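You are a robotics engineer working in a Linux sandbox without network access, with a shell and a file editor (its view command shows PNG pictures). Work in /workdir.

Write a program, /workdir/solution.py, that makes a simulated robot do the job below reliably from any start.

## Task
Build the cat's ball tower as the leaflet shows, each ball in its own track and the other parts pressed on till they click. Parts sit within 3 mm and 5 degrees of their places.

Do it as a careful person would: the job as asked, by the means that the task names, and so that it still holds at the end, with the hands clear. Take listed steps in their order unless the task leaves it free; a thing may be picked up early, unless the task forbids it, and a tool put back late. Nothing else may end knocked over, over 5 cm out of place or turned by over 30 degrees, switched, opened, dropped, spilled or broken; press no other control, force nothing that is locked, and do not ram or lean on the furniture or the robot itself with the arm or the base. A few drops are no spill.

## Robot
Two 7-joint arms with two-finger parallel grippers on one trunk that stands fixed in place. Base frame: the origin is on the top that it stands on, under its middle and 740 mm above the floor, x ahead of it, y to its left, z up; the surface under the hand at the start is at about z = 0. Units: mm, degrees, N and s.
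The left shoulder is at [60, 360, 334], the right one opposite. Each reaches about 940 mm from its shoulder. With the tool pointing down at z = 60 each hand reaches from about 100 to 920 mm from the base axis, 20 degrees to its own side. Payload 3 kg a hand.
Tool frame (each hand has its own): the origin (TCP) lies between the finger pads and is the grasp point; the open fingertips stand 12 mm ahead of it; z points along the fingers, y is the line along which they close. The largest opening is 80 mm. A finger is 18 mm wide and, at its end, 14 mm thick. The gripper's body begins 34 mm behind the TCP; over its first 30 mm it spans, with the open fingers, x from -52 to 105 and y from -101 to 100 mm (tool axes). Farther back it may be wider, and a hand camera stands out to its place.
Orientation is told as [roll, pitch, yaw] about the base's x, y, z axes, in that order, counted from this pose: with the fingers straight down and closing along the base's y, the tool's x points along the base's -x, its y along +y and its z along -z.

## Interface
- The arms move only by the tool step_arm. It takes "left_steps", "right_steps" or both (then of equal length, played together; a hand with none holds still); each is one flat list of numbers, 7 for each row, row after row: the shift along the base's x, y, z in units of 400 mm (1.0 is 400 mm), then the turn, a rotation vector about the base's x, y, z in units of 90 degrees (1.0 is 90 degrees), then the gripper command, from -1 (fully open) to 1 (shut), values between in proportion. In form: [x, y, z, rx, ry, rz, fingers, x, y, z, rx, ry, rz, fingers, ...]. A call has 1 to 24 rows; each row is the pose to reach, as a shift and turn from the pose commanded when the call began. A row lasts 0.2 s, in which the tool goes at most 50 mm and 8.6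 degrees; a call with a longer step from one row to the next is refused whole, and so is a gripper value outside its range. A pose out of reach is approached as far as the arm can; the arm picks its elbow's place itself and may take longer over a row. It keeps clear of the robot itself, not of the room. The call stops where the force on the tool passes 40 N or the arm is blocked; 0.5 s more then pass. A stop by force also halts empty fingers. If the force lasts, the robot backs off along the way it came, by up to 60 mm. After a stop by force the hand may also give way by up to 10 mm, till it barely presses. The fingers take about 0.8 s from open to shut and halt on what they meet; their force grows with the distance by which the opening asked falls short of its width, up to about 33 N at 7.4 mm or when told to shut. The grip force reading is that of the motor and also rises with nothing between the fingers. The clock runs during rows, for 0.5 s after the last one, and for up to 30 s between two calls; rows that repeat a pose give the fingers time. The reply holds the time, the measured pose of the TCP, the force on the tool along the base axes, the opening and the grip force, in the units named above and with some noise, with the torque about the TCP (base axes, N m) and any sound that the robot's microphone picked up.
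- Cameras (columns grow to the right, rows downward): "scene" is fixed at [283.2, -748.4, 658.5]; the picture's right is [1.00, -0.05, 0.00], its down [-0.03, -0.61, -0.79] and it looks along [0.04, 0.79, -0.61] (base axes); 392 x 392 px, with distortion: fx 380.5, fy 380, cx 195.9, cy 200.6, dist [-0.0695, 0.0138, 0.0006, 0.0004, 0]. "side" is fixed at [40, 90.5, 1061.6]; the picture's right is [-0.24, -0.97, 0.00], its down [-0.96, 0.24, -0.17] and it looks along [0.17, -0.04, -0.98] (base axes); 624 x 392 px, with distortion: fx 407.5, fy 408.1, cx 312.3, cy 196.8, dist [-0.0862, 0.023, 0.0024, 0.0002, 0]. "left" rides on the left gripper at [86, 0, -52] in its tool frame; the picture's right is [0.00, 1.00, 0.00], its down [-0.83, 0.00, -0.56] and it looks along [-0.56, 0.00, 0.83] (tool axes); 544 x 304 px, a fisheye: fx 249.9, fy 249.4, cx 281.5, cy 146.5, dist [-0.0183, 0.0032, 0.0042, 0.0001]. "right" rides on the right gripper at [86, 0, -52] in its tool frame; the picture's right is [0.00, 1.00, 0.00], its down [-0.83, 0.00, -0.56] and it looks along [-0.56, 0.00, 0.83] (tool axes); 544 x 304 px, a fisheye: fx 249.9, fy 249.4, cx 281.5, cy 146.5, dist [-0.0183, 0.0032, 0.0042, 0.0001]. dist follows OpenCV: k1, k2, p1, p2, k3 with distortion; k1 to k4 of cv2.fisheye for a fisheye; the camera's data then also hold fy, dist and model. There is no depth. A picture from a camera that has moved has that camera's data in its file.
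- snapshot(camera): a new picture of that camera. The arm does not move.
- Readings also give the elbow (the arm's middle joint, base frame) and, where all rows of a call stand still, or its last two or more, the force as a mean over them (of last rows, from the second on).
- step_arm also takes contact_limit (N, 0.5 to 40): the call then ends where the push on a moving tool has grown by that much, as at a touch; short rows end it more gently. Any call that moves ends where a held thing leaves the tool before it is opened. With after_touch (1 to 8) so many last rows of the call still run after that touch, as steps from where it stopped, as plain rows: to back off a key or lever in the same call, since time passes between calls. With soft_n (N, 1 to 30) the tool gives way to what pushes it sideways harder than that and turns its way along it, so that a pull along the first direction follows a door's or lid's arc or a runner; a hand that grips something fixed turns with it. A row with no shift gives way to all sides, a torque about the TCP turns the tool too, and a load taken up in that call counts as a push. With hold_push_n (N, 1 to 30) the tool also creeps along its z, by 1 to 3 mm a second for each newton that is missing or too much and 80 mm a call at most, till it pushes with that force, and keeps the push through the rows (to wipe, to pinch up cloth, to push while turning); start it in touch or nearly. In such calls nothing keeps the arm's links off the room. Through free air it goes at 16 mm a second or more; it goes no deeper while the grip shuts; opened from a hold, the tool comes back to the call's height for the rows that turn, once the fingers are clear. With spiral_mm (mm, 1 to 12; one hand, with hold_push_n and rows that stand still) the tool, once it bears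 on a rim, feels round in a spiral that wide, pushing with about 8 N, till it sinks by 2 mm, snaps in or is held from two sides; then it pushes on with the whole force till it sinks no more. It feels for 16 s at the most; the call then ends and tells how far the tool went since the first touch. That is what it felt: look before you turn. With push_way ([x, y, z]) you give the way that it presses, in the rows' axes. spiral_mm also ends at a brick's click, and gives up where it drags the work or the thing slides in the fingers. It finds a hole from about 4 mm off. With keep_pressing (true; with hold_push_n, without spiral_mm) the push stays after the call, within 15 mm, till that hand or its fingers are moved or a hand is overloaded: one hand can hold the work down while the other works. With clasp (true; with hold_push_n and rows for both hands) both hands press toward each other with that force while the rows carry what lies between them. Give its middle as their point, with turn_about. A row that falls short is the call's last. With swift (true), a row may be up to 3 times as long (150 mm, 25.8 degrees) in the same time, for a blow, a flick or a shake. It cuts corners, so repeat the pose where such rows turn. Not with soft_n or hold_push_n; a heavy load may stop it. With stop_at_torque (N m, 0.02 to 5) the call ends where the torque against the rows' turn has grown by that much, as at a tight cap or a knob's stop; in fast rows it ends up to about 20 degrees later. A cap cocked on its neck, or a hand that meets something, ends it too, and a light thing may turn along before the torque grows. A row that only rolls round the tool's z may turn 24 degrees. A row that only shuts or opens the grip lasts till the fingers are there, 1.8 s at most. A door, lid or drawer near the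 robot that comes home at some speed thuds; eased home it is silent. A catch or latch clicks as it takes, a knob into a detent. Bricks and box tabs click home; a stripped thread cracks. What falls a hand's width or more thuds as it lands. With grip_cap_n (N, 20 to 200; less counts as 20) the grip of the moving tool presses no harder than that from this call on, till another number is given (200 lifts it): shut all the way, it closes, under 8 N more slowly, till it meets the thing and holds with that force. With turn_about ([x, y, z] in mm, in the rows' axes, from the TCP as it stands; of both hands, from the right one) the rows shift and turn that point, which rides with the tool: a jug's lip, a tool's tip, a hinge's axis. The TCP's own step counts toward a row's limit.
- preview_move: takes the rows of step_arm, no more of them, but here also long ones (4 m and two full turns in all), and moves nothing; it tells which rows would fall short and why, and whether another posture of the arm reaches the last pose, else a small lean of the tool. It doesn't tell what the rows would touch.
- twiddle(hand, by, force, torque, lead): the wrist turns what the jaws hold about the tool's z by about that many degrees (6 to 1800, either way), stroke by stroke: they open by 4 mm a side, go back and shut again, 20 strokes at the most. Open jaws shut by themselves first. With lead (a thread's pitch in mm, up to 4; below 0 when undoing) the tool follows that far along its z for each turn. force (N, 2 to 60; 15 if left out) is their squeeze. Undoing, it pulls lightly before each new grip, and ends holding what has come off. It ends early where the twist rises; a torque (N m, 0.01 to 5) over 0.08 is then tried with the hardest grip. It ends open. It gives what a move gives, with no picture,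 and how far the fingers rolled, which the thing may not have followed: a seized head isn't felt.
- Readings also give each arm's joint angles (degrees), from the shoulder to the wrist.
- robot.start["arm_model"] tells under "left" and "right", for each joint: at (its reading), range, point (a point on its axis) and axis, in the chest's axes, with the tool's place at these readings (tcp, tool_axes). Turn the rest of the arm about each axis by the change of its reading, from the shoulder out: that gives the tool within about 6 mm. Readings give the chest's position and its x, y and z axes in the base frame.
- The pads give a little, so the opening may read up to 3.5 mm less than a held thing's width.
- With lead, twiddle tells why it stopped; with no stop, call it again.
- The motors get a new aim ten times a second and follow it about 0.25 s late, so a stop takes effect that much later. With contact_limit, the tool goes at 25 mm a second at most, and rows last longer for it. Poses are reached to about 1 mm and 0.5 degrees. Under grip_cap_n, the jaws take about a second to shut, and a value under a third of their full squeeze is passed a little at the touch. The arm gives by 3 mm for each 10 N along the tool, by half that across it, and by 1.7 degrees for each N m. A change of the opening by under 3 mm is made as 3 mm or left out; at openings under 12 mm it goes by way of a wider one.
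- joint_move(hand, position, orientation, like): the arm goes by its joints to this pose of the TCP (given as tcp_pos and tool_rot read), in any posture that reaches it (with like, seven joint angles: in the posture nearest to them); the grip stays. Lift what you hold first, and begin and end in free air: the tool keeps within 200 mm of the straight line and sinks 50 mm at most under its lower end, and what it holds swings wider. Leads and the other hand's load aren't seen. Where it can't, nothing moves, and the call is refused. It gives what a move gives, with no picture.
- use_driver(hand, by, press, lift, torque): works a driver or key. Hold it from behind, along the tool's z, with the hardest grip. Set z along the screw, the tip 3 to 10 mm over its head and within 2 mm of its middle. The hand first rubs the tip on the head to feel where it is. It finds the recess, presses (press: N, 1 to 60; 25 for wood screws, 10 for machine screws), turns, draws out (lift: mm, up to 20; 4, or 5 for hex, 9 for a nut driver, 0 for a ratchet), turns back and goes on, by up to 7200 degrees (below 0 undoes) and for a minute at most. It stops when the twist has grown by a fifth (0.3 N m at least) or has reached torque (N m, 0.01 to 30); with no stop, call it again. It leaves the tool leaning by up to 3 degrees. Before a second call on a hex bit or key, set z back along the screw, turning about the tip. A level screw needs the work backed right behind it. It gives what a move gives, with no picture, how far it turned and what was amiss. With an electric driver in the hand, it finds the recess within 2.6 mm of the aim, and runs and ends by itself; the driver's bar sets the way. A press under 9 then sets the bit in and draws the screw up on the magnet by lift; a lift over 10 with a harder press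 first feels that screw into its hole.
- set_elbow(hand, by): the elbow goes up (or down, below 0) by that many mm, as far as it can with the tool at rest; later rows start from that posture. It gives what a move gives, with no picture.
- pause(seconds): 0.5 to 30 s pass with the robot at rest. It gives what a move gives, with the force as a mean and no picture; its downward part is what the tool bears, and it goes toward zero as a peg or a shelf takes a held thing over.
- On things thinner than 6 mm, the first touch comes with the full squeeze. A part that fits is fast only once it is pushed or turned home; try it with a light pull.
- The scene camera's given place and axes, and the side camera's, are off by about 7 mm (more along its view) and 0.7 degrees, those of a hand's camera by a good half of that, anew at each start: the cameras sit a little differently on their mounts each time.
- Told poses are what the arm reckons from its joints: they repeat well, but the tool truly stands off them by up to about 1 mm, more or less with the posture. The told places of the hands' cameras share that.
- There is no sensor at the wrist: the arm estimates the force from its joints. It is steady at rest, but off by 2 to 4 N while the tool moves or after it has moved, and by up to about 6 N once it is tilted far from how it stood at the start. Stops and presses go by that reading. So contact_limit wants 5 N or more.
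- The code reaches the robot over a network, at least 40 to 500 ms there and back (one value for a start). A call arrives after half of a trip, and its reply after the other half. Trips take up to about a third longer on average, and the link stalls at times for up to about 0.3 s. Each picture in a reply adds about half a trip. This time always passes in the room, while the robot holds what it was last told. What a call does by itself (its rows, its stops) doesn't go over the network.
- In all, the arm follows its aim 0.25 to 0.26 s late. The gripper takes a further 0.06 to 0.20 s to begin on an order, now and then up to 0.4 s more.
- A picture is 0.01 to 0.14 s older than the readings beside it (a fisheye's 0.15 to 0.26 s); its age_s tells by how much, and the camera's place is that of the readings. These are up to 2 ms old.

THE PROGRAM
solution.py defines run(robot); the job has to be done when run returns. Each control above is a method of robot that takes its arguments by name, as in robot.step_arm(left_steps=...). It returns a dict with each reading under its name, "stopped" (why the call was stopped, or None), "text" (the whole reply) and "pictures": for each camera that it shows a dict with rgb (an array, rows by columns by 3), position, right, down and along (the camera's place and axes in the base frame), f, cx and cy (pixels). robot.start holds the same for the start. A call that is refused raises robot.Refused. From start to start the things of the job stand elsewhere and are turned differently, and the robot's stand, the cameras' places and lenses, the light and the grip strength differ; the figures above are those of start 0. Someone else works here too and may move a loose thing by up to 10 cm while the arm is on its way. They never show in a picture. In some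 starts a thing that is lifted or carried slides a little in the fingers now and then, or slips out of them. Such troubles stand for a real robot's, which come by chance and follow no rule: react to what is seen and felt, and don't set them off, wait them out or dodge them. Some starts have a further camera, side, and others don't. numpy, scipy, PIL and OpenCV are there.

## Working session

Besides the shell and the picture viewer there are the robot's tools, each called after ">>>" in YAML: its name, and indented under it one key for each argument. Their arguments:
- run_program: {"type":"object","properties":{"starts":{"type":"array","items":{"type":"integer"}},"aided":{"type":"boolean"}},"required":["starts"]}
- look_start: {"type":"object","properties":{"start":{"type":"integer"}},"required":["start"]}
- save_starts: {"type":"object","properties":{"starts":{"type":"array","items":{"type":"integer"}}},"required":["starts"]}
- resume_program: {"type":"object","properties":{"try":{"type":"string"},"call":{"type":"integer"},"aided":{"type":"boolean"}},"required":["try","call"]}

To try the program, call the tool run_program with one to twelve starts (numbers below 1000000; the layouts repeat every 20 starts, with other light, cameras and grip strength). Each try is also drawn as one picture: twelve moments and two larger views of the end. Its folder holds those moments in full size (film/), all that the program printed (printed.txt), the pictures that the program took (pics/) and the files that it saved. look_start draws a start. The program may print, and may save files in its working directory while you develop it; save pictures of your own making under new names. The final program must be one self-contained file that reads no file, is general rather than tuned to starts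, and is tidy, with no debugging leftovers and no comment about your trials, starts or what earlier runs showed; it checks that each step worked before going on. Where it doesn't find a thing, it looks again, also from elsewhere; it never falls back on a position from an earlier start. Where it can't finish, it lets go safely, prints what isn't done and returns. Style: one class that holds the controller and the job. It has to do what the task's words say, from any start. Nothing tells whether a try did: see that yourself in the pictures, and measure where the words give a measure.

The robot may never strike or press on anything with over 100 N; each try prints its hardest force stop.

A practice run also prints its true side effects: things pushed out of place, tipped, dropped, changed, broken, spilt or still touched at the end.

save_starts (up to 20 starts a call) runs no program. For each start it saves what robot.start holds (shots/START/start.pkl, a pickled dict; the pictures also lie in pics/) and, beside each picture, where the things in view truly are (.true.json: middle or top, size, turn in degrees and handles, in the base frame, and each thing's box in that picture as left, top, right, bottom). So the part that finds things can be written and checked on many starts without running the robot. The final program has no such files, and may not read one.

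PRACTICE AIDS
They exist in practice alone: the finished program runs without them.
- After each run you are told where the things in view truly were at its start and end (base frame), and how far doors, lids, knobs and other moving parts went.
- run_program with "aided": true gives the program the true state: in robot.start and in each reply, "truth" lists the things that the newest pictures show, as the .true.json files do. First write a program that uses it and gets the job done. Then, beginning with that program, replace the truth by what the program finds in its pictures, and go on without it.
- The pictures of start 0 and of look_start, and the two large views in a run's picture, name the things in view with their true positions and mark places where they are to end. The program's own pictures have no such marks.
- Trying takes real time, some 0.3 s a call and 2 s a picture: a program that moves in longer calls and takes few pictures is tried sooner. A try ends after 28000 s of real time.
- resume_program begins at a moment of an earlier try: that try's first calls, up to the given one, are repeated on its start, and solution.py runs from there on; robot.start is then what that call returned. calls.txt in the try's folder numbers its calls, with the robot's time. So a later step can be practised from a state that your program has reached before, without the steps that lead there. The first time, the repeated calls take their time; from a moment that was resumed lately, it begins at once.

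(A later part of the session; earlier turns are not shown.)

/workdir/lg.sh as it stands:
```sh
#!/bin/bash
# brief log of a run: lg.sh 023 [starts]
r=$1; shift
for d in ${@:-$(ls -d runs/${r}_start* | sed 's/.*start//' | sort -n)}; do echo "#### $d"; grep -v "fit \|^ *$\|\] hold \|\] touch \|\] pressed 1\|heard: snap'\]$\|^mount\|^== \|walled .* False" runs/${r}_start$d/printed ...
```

>>> run_program:
  starts: [16,3,12,0,6,17]
  aided: true

```text
start 16: the program ran to its end; ended at 510 s after 283 calls; force stops 0; side effects: none; picture: runs/027_start16/film.png
truly, at the start (base frame, mm): cat tower base middle [365.0, -30.0, 34.0], turned -92.0 degrees; track ball middle [279.0, 270.0, 22.0], turned -90.0 degrees; track ball middle [280.0, 195.0, 22.0], turned -90.0 degrees; track ball middle [279.0, 345.0, 22.0], turned -90.0 degrees; middle ball track middle [434.0, 281.0, 32.0], turned -90.0 degrees; upper ball track middle [461.0, -400.0, 32.0], turned -85.0 degrees; tower roof middle [306.0, -326.0, 22.0], turned -85.0 degrees; spring stalk middle [303.0, -460.0, 58.0], turned -85.0 degrees; felt pompom middle [519.0, -37.0, 17.0], turned -99.0 degrees; first cat tower tray middle [384.0, 261.0, 6.0], turned -90.0 degrees; cat tower leaflet middle [672.0, 32.0, 133.0], turned -94.0 degrees; blue t-shirt middle [399.0, 506.0, 39.0], its own corners (two of the hem, then the upper outer ends) [[403.0, 428.0, 7.0], [372.0, 511.0, 2.0], [498.0, 525.0, 1.0], [327.0, 449.0, 3.0]], the middle of its top edge [474.0, 566.0, 7.0], 15% lying open; second cat tower tray middle [390.0, -366.0, 9.0], turned -85.0 degrees
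truly, at the end (base frame, mm): cat tower base middle [364.0, -29.0, 34.0], turned -92.0 degrees; track ball middle [298.0, 9.0, 33.0], turned -119.0 degrees; track ball middle [308.0, 4.0, 77.0], turned -104.0 degrees; track ball middle [319.0, -1.0, 121.0], turned -54.0 degrees; middle ball track middle [364.0, -29.0, 84.0], turned -119.0 degrees; upper ball track middle [364.0, -29.0, 128.0], turned -54.0 degrees; tower roof middle [364.0, -29.0, 162.0], turned -55.0 degrees; spring stalk middle [364.0, -29.0, 220.0], turned -39.0 degrees; felt pompom middle [364.0, -29.0, 277.0], turned -142.0 degrees; blue t-shirt middle [399.0, 506.0, 39.0], its own corners (two of the hem, then the upper outer ends) [[403.0, 428.0, 7.0], [372.0, 511.0, 2.0], [498.0, 525.0, 1.0], [327.0, 449.0, 3.0]], the middle of its top edge [474.0, 566.0, 7.0], 15% lying open; second cat tower tray middle [390.0, -366.0, 9.0], turned -85.0 degrees; first cat tower tray middle [384.0, 261.0, 6.0], turned -90.0 degrees

start 3: the program ran to its end; ended at 394 s after 257 calls; force stops 0; side effects: none; picture: runs/027_start3/film.png
truly, at the start (base frame, mm): cat tower base middle [353.0, -83.0, 34.0], turned 91.0 degrees; track ball middle [235.0, 211.0, 22.0], turned -85.0 degrees; track ball middle [242.0, 136.0, 22.0], turned -85.0 degrees; track ball middle [229.0, 286.0, 22.0], turned -85.0 degrees; middle ball track middle [389.0, 234.0, 32.0], turned -85.0 degrees; upper ball track middle [422.0, -445.0, 32.0], turned -84.0 degrees; tower roof middle [265.0, -373.0, 22.0], turned -84.0 degrees; spring stalk middle [264.0, -507.0, 58.0], turned -84.0 degrees; felt pompom middle [479.0, -304.0, 21.0], turned -104.0 degrees; cat tower leaflet middle [638.0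, -49.0, 133.0], turned -90.0 degrees; second cat tower tray middle [350.0, -413.0, 9.0], turned -84.0 degrees; first cat tower tray middle [341.0, 210.0, 6.0], turned -85.0 degrees
truly, at the end (base frame, mm): cat tower base middle [354.0, -83.0, 34.0], turned 91.0 degrees; track ball middle [288.0, -44.0, 33.0], turned -86.0 degrees; track ball middle [297.0, -50.0, 77.0], turned -85.0 degrees; track ball middle [308.0, -55.0, 121.0], turned -72.0 degrees; middle ball track middle [354.0, -83.0, 84.0], turned -100.0 degrees; upper ball track middle [354.0, -83.0, 128.0], turned -69.0 degrees; tower roof middle [354.0, -83.0, 162.0], turned -69.0 degrees; spring stalk middle [354.0, -83.0, 220.0], turned -53.0 degrees; felt pompom middle [354.0, -83.0, 277.0], turned 2.0 degrees; blue t-shirt middle [349.0, 456.0, 39.0], its own corners (two of the hem, then the upper outer ends) [[353.0, 378.0, 7.0], [322.0, 461.0, 2.0], [448.0, 475.0, 1.0], [277.0, 399.0, 3.0]], the middle of its top edge [424.0, 516.0, 7.0], 15% lying open; second cat tower tray middle [350.0, -413.0, 9.0], turned -84.0 degrees; first cat tower tray middle [341.0, 211.0, 6.0], turned -85.0 degrees

start 12: the program ran to its end; ended at 504 s after 257 calls; force stops 0; side effects: none; picture: runs/027_start12/film.png
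truly, at the start (base frame, mm): cat tower base middle [252.0, -35.0, 34.0], turned -165.0 degrees; track ball middle [206.0, 272.0, 22.0], turned -91.0 degrees; track ball middle [204.0, 197.0, 22.0], turned -91.0 degrees; track ball middle [207.0, 347.0, 22.0], turned -91.0 degrees; middle ball track middle [361.0, 279.0, 32.0], turned -91.0 degrees; upper ball track middle [366.0, -363.0, 32.0], turned -90.0 degrees; tower roof middle [218.0, -274.0, 22.0], turned -90.0 degrees; spring stalk middle [203.0, -407.0, 58.0], turned -90.0 degrees; felt pompom middle [363.0, -228.0, 21.0], turned 117.0 degrees; cat tower leaflet middle [595.0, -60.0, 133.0], turned -90.0 degrees; second cat tower tray middle [298.0, -322.0, 9.0], turned -90.0 degrees; first cat tower tray middle [311.0, 260.0, 6.0], turned -91.0 degrees
truly, at the end (base frame, mm): cat tower base middle [251.0, -36.0, 34.0], turned -164.0 degrees; track ball middle [185.0, 2.0, 33.0], turned -77.0 degrees; track ball middle [195.0, -3.0, 77.0], turned -94.0 degrees; track ball middle [204.0, -9.0, 121.0], turned -87.0 degrees; middle ball track middle [251.0, -36.0, 84.0], turned -106.0 degrees; upper ball track middle [251.0, -36.0, 128.0], turned -60.0 degrees; tower roof middle [251.0, -36.0, 162.0], turned -75.0 degrees; spring stalk middle [251.0, -36.0, 220.0], turned -45.0 degrees; felt pompom middle [251.0, -36.0, 277.0], turned 86.0 degrees; blue t-shirt middle [299.0, 505.0, 39.0], its own corners (two of the hem, then the upper outer ends) [[303.0, 428.0, 7.0], [272.0, 511.0, 2.0], [399.0, 525.0, 1.0], [227.0, 449.0, 3.0]], the middle of its top edge [374.0, 566.0, 7.0], 15% lying open; second cat tower tray middle [298.0, -322.0, 9.0], turned -90.0 degrees; first cat tower tray middle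 [311.0, 260.0, 6.0], turned -91.0 degrees

start 0: the program ran to its end; ended at 564 s after 303 calls; force stops 1, the hardest at 49 N; side effects: none; picture: runs/027_start0/film.png
truly, at the start (base frame, mm): cat tower base middle [239.0, 24.0, 34.0], turned 101.0 degrees; track ball middle [193.0, 322.0, 22.0], turned -90.0 degrees; track ball middle [193.0, 247.0, 22.0], turned -90.0 degrees; track ball middle [193.0, 397.0, 22.0], turned -90.0 degrees; middle ball track middle [348.0, 332.0, 32.0], turned -90.0 degrees; upper ball track middle [377.0, -297.0, 32.0], turned -88.0 degrees; tower roof middle [226.0, -213.0, 22.0], turned -88.0 degrees; spring stalk middle [215.0, -347.0, 58.0], turned -88.0 degrees; felt pompom middle [409.0, -52.0, 17.0], turned 160.0 degrees; cat tower leaflet middle [586.0, 60.0, 133.0], turned -91.0 degrees; first cat tower tray middle [298.0, 312.0, 6.0], turned -90.0 degrees; blue t-shirt middle [299.0, 556.0, 39.0], its own corners (two of the hem, then the upper outer ends) [[303.0, 478.0, 7.0], [272.0, 561.0, 2.0], [398.0, 575.0, 1.0], [227.0, 499.0, 3.0]], the middle of its top edge [374.0, 616.0, 7.0], 15% lying open; second cat tower tray middle [308.0, -259.0, 9.0], turned -88.0 degrees
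truly, at the end (base frame, mm): cat tower base middle [239.0, 25.0, 34.0], turned 101.0 degrees; track ball middle [183.0, 80.0, 33.0], turned -108.0 degrees; track ball middle [183.0, 58.0, 77.0], turned -109.0 degrees; track ball middle [193.0, 53.0, 121.0], turned -130.0 degrees; middle ball track middle [239.0, 25.0, 84.0], turned -120.0 degrees; upper ball track middle [239.0, 25.0, 128.0], turned -58.0 degrees; tower roof middle [239.0, 25.0, 162.0], turned -74.0 degrees; spring stalk middle [239.0, 25.0, 220.0], turned -49.0 degrees; felt pompom middle [239.0, 25.0, 277.0], turned 70.0 degrees; blue t-shirt middle [299.0, 556.0, 39.0], its own corners (two of the hem, then the upper outer ends) [[303.0, 478.0, 7.0], [272.0, 561.0, 2.0], [398.0, 575.0, 1.0], [227.0, 499.0, 3.0]], the middle of its top edge [374.0, 616.0, 7.0], 15% lying open; first cat tower tray middle [298.0, 312.0, 6.0], turned -90.0 degrees; second cat tower tray middle [308.0, -259.0, 9.0], turned -88.0 degrees

start 6: the program ran to its end; ended at 412 s after 272 calls; force stops 0; side effects: none; picture: runs/027_start6/film.png
truly, at the start (base frame, mm): cat tower base middle [268.0, -45.0, 34.0], turned 160.0 degrees; track ball middle [245.0, 278.0, 22.0], turned -95.0 degrees; track ball middle [238.0, 203.0, 22.0], turned -95.0 degrees; track ball middle [252.0, 353.0, 22.0], turned -95.0 degrees; middle ball track middle [400.0, 274.0, 32.0], turned -95.0 degrees; upper ball track middle [418.0, -375.0, 32.0], turned -90.0 degrees; tower roof middle [270.0, -287.0, 22.0], turned -90.0 degrees; spring stalk middle [255.0, -420.0, 58.0], turned -90.0 degrees; felt pompom middle [421.0, -233.0, 21.0], turned -81.0 degrees; cat tower leaflet middle [635.0, -40.0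, 133.0], turned -90.0 degrees; second cat tower tray middle [350.0, -335.0, 9.0], turned -90.0 degrees; first cat tower tray middle [349.0, 258.0, 6.0], turned -95.0 degrees
truly, at the end (base frame, mm): cat tower base middle [267.0, -45.0, 34.0], turned 160.0 degrees; track ball middle [199.0, -6.0, 33.0], turned -82.0 degrees; track ball middle [211.0, -13.0, 77.0], turned -110.0 degrees; track ball middle [221.0, -19.0, 121.0], turned -74.0 degrees; middle ball track middle [267.0, -45.0, 84.0], turned -125.0 degrees; upper ball track middle [267.0, -45.0, 128.0], turned -60.0 degrees; tower roof middle [267.0, -45.0, 162.0], turned -78.0 degrees; spring stalk middle [267.0, -45.0, 220.0], turned -45.0 degrees; felt pompom middle [267.0, -45.0, 277.0], turned -127.0 degrees; blue t-shirt middle [349.0, 505.0, 39.0], its own corners (two of the hem, then the upper outer ends) [[353.0, 428.0, 7.0], [322.0, 511.0, 2.0], [449.0, 525.0, 1.0], [277.0, 449.0, 3.0]], the middle of its top edge [424.0, 566.0, 7.0], 15% lying open; second cat tower tray middle [350.0, -335.0, 9.0], turned -90.0 degrees; first cat tower tray middle [349.0, 258.0, 6.0], turned -95.0 degrees

start 17: the program ran to its end; ended at 412 s after 265 calls; force stops 0; side effects: none; picture: runs/027_start17/film.png
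truly, at the start (base frame, mm): cat tower base middle [288.0, -42.0, 34.0], turned -62.0 degrees; track ball middle [250.0, 262.0, 22.0], turned -90.0 degrees; track ball middle [250.0, 187.0, 22.0], turned -90.0 degrees; track ball middle [251.0, 337.0, 22.0], turned -90.0 degrees; middle ball track middle [405.0, 271.0, 32.0], turned -90.0 degrees; upper ball track middle [407.0, -384.0, 32.0], turned -92.0 degrees; tower roof middle [262.0, -292.0, 22.0], turned -92.0 degrees; spring stalk middle [243.0, -425.0, 58.0], turned -92.0 degrees; felt pompom middle [489.0, -65.0, 17.0], turned 143.0 degrees; cat tower leaflet middle [634.0, -9.0, 133.0], turned -88.0 degrees; second cat tower tray middle [341.0, -342.0, 9.0], turned -92.0 degrees; first cat tower tray middle [355.0, 252.0, 6.0], turned -90.0 degrees; blue t-shirt middle [349.0, 506.0, 39.0], its own corners (two of the hem, then the upper outer ends) [[353.0, 428.0, 7.0], [322.0, 511.0, 2.0], [448.0, 525.0, 1.0], [277.0, 449.0, 3.0]], the middle of its top edge [424.0, 566.0, 7.0], 15% lying open
truly, at the end (base frame, mm): cat tower base middle [286.0, -41.0, 34.0], turned -62.0 degrees; track ball middle [219.0, 0.0, 33.0], turned -76.0 degrees; track ball middle [230.0, -8.0, 77.0], turned -107.0 degrees; track ball middle [239.0, -13.0, 121.0], turned -89.0 degrees; middle ball track middle [286.0, -41.0, 84.0], turned -102.0 degrees; upper ball track middle [286.0, -41.0, 128.0], turned -61.0 degrees; tower roof middle [286.0, -41.0, 162.0], turned -77.0 degrees; spring stalk middle [286.0, -41.0, 220.0], turned -47.0 degrees; felt pompom middle [286.0, -41.0, 277.0], turned 159.0 degrees; blue t-shirt middle [349.0, 506.0, 39.0], its own corners (two of the hem, then the upper outer ends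) [[353.0, 428.0, 7.0], [322.0, 511.0, 2.0], [448.0, 525.0, 1.0], [277.0, 449.0, 3.0]], the middle of its top edge [424.0, 566.0, 7.0], 15% lying open; second cat tower tray middle [341.0, -342.0, 9.0], turned -92.0 degrees; first cat tower tray middle [355.0, 252.0, 6.0], turned -90.0 degrees
```

```bash
cd /workdir && N=14 ./lg.sh 027; grep -h "hold pompom\|fit pompom r1 .* 3[12].\.\|walled" runs/027_start*/printed.txt | grep -v "False" | cut -c1-150
```

```text
#### 0
   [45] t=91.8 step_arm ['stopped in row 6 (left hand): the force on the tool passed its limit at 49 N (the readings are from after the stop); the commanded pose is now the mea']
   [139] t=244.9 step_arm ['the right tool went since the first touch: [-0.9, -1.6, -7.7]', 'stopped in row 2 (right hand): it sank and bears again, or is held from two sides; the commanded pose is no
   [229] t=413.6 step_arm ['the right tool went since the first touch: [-5.5, -0.5, -3.1]']
adding the stalk part: the stalk part didn't find its seat
   [244] t=457.8 step_arm ['the right tool went since the first touch: [-1.9, -5.2, -2.2]']
adding the stalk part: the stalk part didn't find its seat
The tower is built.
#### 3
The tower is built.
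#### 6
   [176] t=270.1 step_arm ['stopped in row 4 (right hand): the held thing left the tool; the commanded pose is now the measured one']
adding the roof part: the roof part slipped out of the fingers
The tower is built.
#### 12
   [233] t=455.8 step_arm ['stopped in row 1 (right hand): the held thing left the tool; the commanded pose is now the measured one']
The tower is built.
#### 16
  [47] walled orange True 1.4
The tower is built.
#### 17
adding the orange part: the orange part has moved
adding the orange part: the orange part has moved
   [241] t=372.3 step_arm ['stopped in row 1 (right hand): the held thing left the tool; the commanded pose is now the measured one']
The tower is built.
  [280] hold pompom off [-0.82  0.    7.04] axis [ 0.17  0.01 -0.99] w 33.3 pose [409.1 -53.1  23.9 120.   10. ]
    [285] fit pompom r1 [238.11  26.4  320.25  -0.39  -0.11] 0.87 err [-0.89  0.4   0.25] tilt 0
  [285] hold pompom off [-1.08  1.3   7.68] axis [ 0.17  0.01 -0.99] w 33.3 pose [239.   25.4 328.   30.    9.9]
  [234] hold pompom off [-0.28  0.    7.24] axis [ 0. -0. -1.] w 32.0 pose [ 362.9 -227.1   27.3   60.     0. ]
    [239] fit pompom r1 [251.43 -34.93 320.74   0.26   0.15] 0.67 err [ 1.43  1.07 -0.26] tilt 0
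  [239] hold pompom off [-1.31  0.13  7.95] axis [ 0. -0. -1.] w 32.0 pose [250.4 -35.7 328.7  30.    0.2]
  [47] walled orange True 1.4
  [60] hold pompom off [0.19 0.   7.12] axis [-0. -0. -1.] w 33.3 pose [517.9 -37.7  23.6  15.    0. ]
  [66] hold pompom off [-1.89  0.79  8.46] axis [-0. -0. -1.] w 33.3 pose [ 398.5 -267.5   52.9   15.    -0.2]
  [256] hold pompom off [ 0.12 -0.    6.71] axis [-0.   -0.01 -1.  ] w 33.3 pose [ 396.4 -268.8   27.5   75.     0. ]
    [261] fit pompom r1 [363.32 -28.09 320.32   0.07   0.28] 0.71 err [-0.68  0.91  0.32] tilt 0
  [261] hold pompom off [-0.86  0.81  7.47] axis [-0.   -0.01 -1.  ] w 33.3 pose [363.  -29.2 327.8  30.   -0. ]
  [242] hold pompom off [-0.93  0.    7.36] axis [ 0.18  0.   -0.98] w 32.9 pose [489.5 -64.6  24.2  15.   10. ]
    [247] fit pompom r1 [288.13 -40.95 321.07  -0.27   0.08] 0.96 err [1.13 0.05 0.07] tilt 0
  [247] hold pompom off [-2.13 -0.31  7.88] axis [ 0.18  0.   -0.98] w 32.9 pose [287.4 -41.  329.2  30.   10.3]
  [234] hold pompom off [-3.23 -0.    7.54] axis [ 0.5   0.   -0.87] w 33.4 pose [ 478.4 -305.    27.   -90.    30. ]
    [239] fit pompom r1 [355.26 -82.9  321.71  -0.11   0.07] 0.78 err [ 0.26  0.1  -1.29] tilt 0
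  [239] hold pompom off [-3.82  0.27  7.14] axis [ 0.5   0.   -0.87] w 33.3 pose [355.6 -83.1 329.8  15.   30. ]
  [245] hold pompom off [-0.09 -0.    7.4 ] axis [-0.  0. -1.] w 33.1 pose [ 421.3 -233.    27.7   75.     0. ]
    [250] fit pompom r1 [268.35 -45.65 321.3    0.02   0.36] 0.75 err [1.35 0.35 0.3 ] tilt 0
  [250] hold pompom off [-0.77 -0.05  7.9 ] axis [-0.  0. -1.] w 33.1 pose [267.7 -46.  329.2  30.   -0.1]
```

```bash
cd /workdir && sed -n '/add green/,/add blue/p;/add roof/,/add pompom/p' runs/027_start0/printed.txt | cut -c1-150
```

```text
== [113] t=198.4 add green
    [118] fit orange r1 [239.12  25.6   55.69   0.01  -0.02] 0.78 err [ 0.12  0.6  -0.31] tilt 0
    [122] fit green r1 [ 377.16 -296.61    1.94   -0.     -0.01] 0.81 err [ 0.16  0.39 -2.06] tilt 0
    [124] fit green r2 [ 376.45 -297.26    3.55    0.02   -0.03] 0.81 err [-0.55 -0.26 -0.45] tilt 0
  [128] hold green off [-0.45 -0.   34.25] axis [ 0. -0. -1.] w 43.5 pose [ 376.  -297.3   37.8    0.     0. ]
    [133] fit green r1 [237.84  26.1  134.52   0.1    0.25] 0.79 err [-0.16  0.1   0.52] tilt 0
  [133] hold green off [ 0.09  0.52 33.78] axis [ 0. -0. -1.] w 44.2 pose [238.3   25.7  168.3   30.     0.03]
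    [134] fit orange l1 [239.17  26.78  55.92   0.01   0.  ] 0.72 err [ 0.17  1.78 -0.08] tilt 0
   [139] t=244.9 step_arm ['the right tool went since the first touch: [-0.9, -1.6, -7.7]', 'stopped in row 2 (right hand): it sank and bears again, o
  [139] touch [239.23  24.48 101.53   0.93  -0.77] [239.1   23.6  135.3   30.     0.04] [0.1 1.9 0.6]
   [142] t=249.0 step_arm ['heard: snap']
  [143] pressed 1 [239.3   23.9  134.    30.     0.04] [1.2 4.8 0.6] 44.2
    [148] fit green r1 [239.24  25.15  99.62   0.02   0.  ] 0.95 err [ 0.24  0.15 -0.38] tilt 0
== [148] t=257.9 add blue
== [175] t=306.8 add roof
    [180] fit green r1 [238.55  25.7   99.91   0.02  -0.01] 1.00 err [-0.45  0.7  -0.09] tilt 0
    [184] fit roof r1 [ 226.42 -212.88    4.42   -0.     -0.  ] 1.00 err [0.42 0.12 0.42] tilt 0
    [186] fit roof r2 [ 226.04 -213.04    4.46   -0.01   -0.02] 1.00 err [ 0.04 -0.04  0.46] tilt 0
  [190] hold roof off [-16.77  -0.    27.89] axis [ 0.5   0.01 -0.86] w 38.7 pose [ 225.6 -213.2   37.    15.    30. ]
    [195] fit roof r1 [238.24  25.6  178.65  -0.58  -0.24] 0.93 err [-0.76 -0.4   0.65] tilt 1
  [195] hold roof off [-16.17   0.41  28.36] axis [ 0.5   0.01 -0.86] w 38.4 pose [238.7   25.5  211.3   30.    30.21]
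    [196] fit green l1 [239.2   26.68  99.96   0.01   0.  ] 0.86 err [ 0.2   1.68 -0.04] tilt 0
  [200] touch [238.12  25.59 146.05  -0.6   -0.03] [238.7   25.5  178.7   30.    30.22] [-0.9 -0.2  2.8]
   [204] t=354.2 step_arm ['heard: snap']
  [205] pressed 1 [238.6   25.   177.1   30.    30.22] [-1.9 -5.1  7.7] 38.4
    [210] fit roof r1 [238.52  25.55 145.09   0.    -0.  ] 1.00 err [-0.48  0.55  1.09] tilt 0
  [210] walled stalk False 1.6
== [210] t=363.1 add stalk
    [214] fit stalk r1 [ 215.04 -345.33    5.97    0.     -0.01] 1.00 err [ 0.04  1.67 -0.53] tilt 0
    [216] fit stalk r2 [ 214.68 -345.42    6.01    0.02   -0.01] 1.00 err [-0.32  1.58 -0.49] tilt 0
  [220] hold stalk off [-69.89  -0.    58.43] axis [ 0.76  0.   -0.65] w 12.5 pose [ 214.2 -345.9   97.1    0.    50. ]
    [224] fit stalk r1 [238.08  25.11 200.99  -0.33  -0.23] 0.88 err [-0.92  0.11 -0.51] tilt 1
  [224] hold stalk off [-70.03   0.5   59.06] axis [ 0.76  0.   -0.64] w 12.5 pose [238.1   24.9  292.6   30.    49.82]
    [224] fit roof r1 [238.43  25.95 144.13   0.    -0.  ] 1.00 err [-0.57  0.95  0.13] tilt 0
   [229] t=413.6 step_arm ['the right tool went since the first touch: [-5.5, -0.5, -3.1]']
    [235] fit roof l1 [238.66  25.5  144.19  -0.01  -0.  ] 1.00 err [-0.34  0.5   0.19] tilt 0
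adding the stalk part: the stalk part didn't find its seat
== [235] t=425.3 add stalk
    [240] fit stalk r1 [239.73  25.66 198.96  -0.31  -0.17] 0.87 err [-1.27  0.66 -6.54] tilt 4
    [240] fit stalk r1 [245.22  29.48 209.99   2.75  -5.62] 0.93 err [4.22 4.48 4.49] tilt 4
  [240] hold stalk off [-69.18   0.43  47.33] axis [ 0.83  0.01 -0.56] w 12.8 pose [238.1   25.1  293.4   30.    49.84]
    [240] fit roof r1 [238.82  25.88 144.15   0.    -0.  ] 1.00 err [-0.18  0.88  0.15] tilt 0
   [244] t=457.8 step_arm ['the right tool went since the first touch: [-1.9, -5.2, -2.2]']
    [250] fit roof l1 [238.56  25.65 144.15  -0.01  -0.  ] 1.00 err [-0.44  0.65  0.15] tilt 0
adding the stalk part: the stalk part didn't find its seat
== [250] t=469.1 add stalk
    [255] fit stalk r1 [238.57  25.46 200.83  -0.28  -0.21] 0.87 err [-0.43  0.46  1.33] tilt 1
  [255] hold stalk off [-69.65   0.45  47.43] axis [ 0.83  0.01 -0.56] w 12.8 pose [239.2   25.4  285.1   30.    56.14]
    [255] fit roof r1 [238.5   25.79 144.14  -0.    -0.  ] 1.00 err [-0.5   0.79  0.14] tilt 0
  [259] touch [237.81  26.08 171.03  -0.33  -0.24] [238.4   26.1  255.3   30.    56.14] [0.3 0.2 4.6]
   [262] t=490.4 step_arm ['heard: snap']
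  [263] pressed 1 [238.8   26.   254.1   30.    56.14] [ 0.3 -0.3  6.8] 12.8
    [268] fit stalk r1 [238.8   26.2  167.99  -0.     0.  ] 1.00 err [-0.2   1.2  -0.51] tilt 0
== [268] t=500.0 add pompom
```

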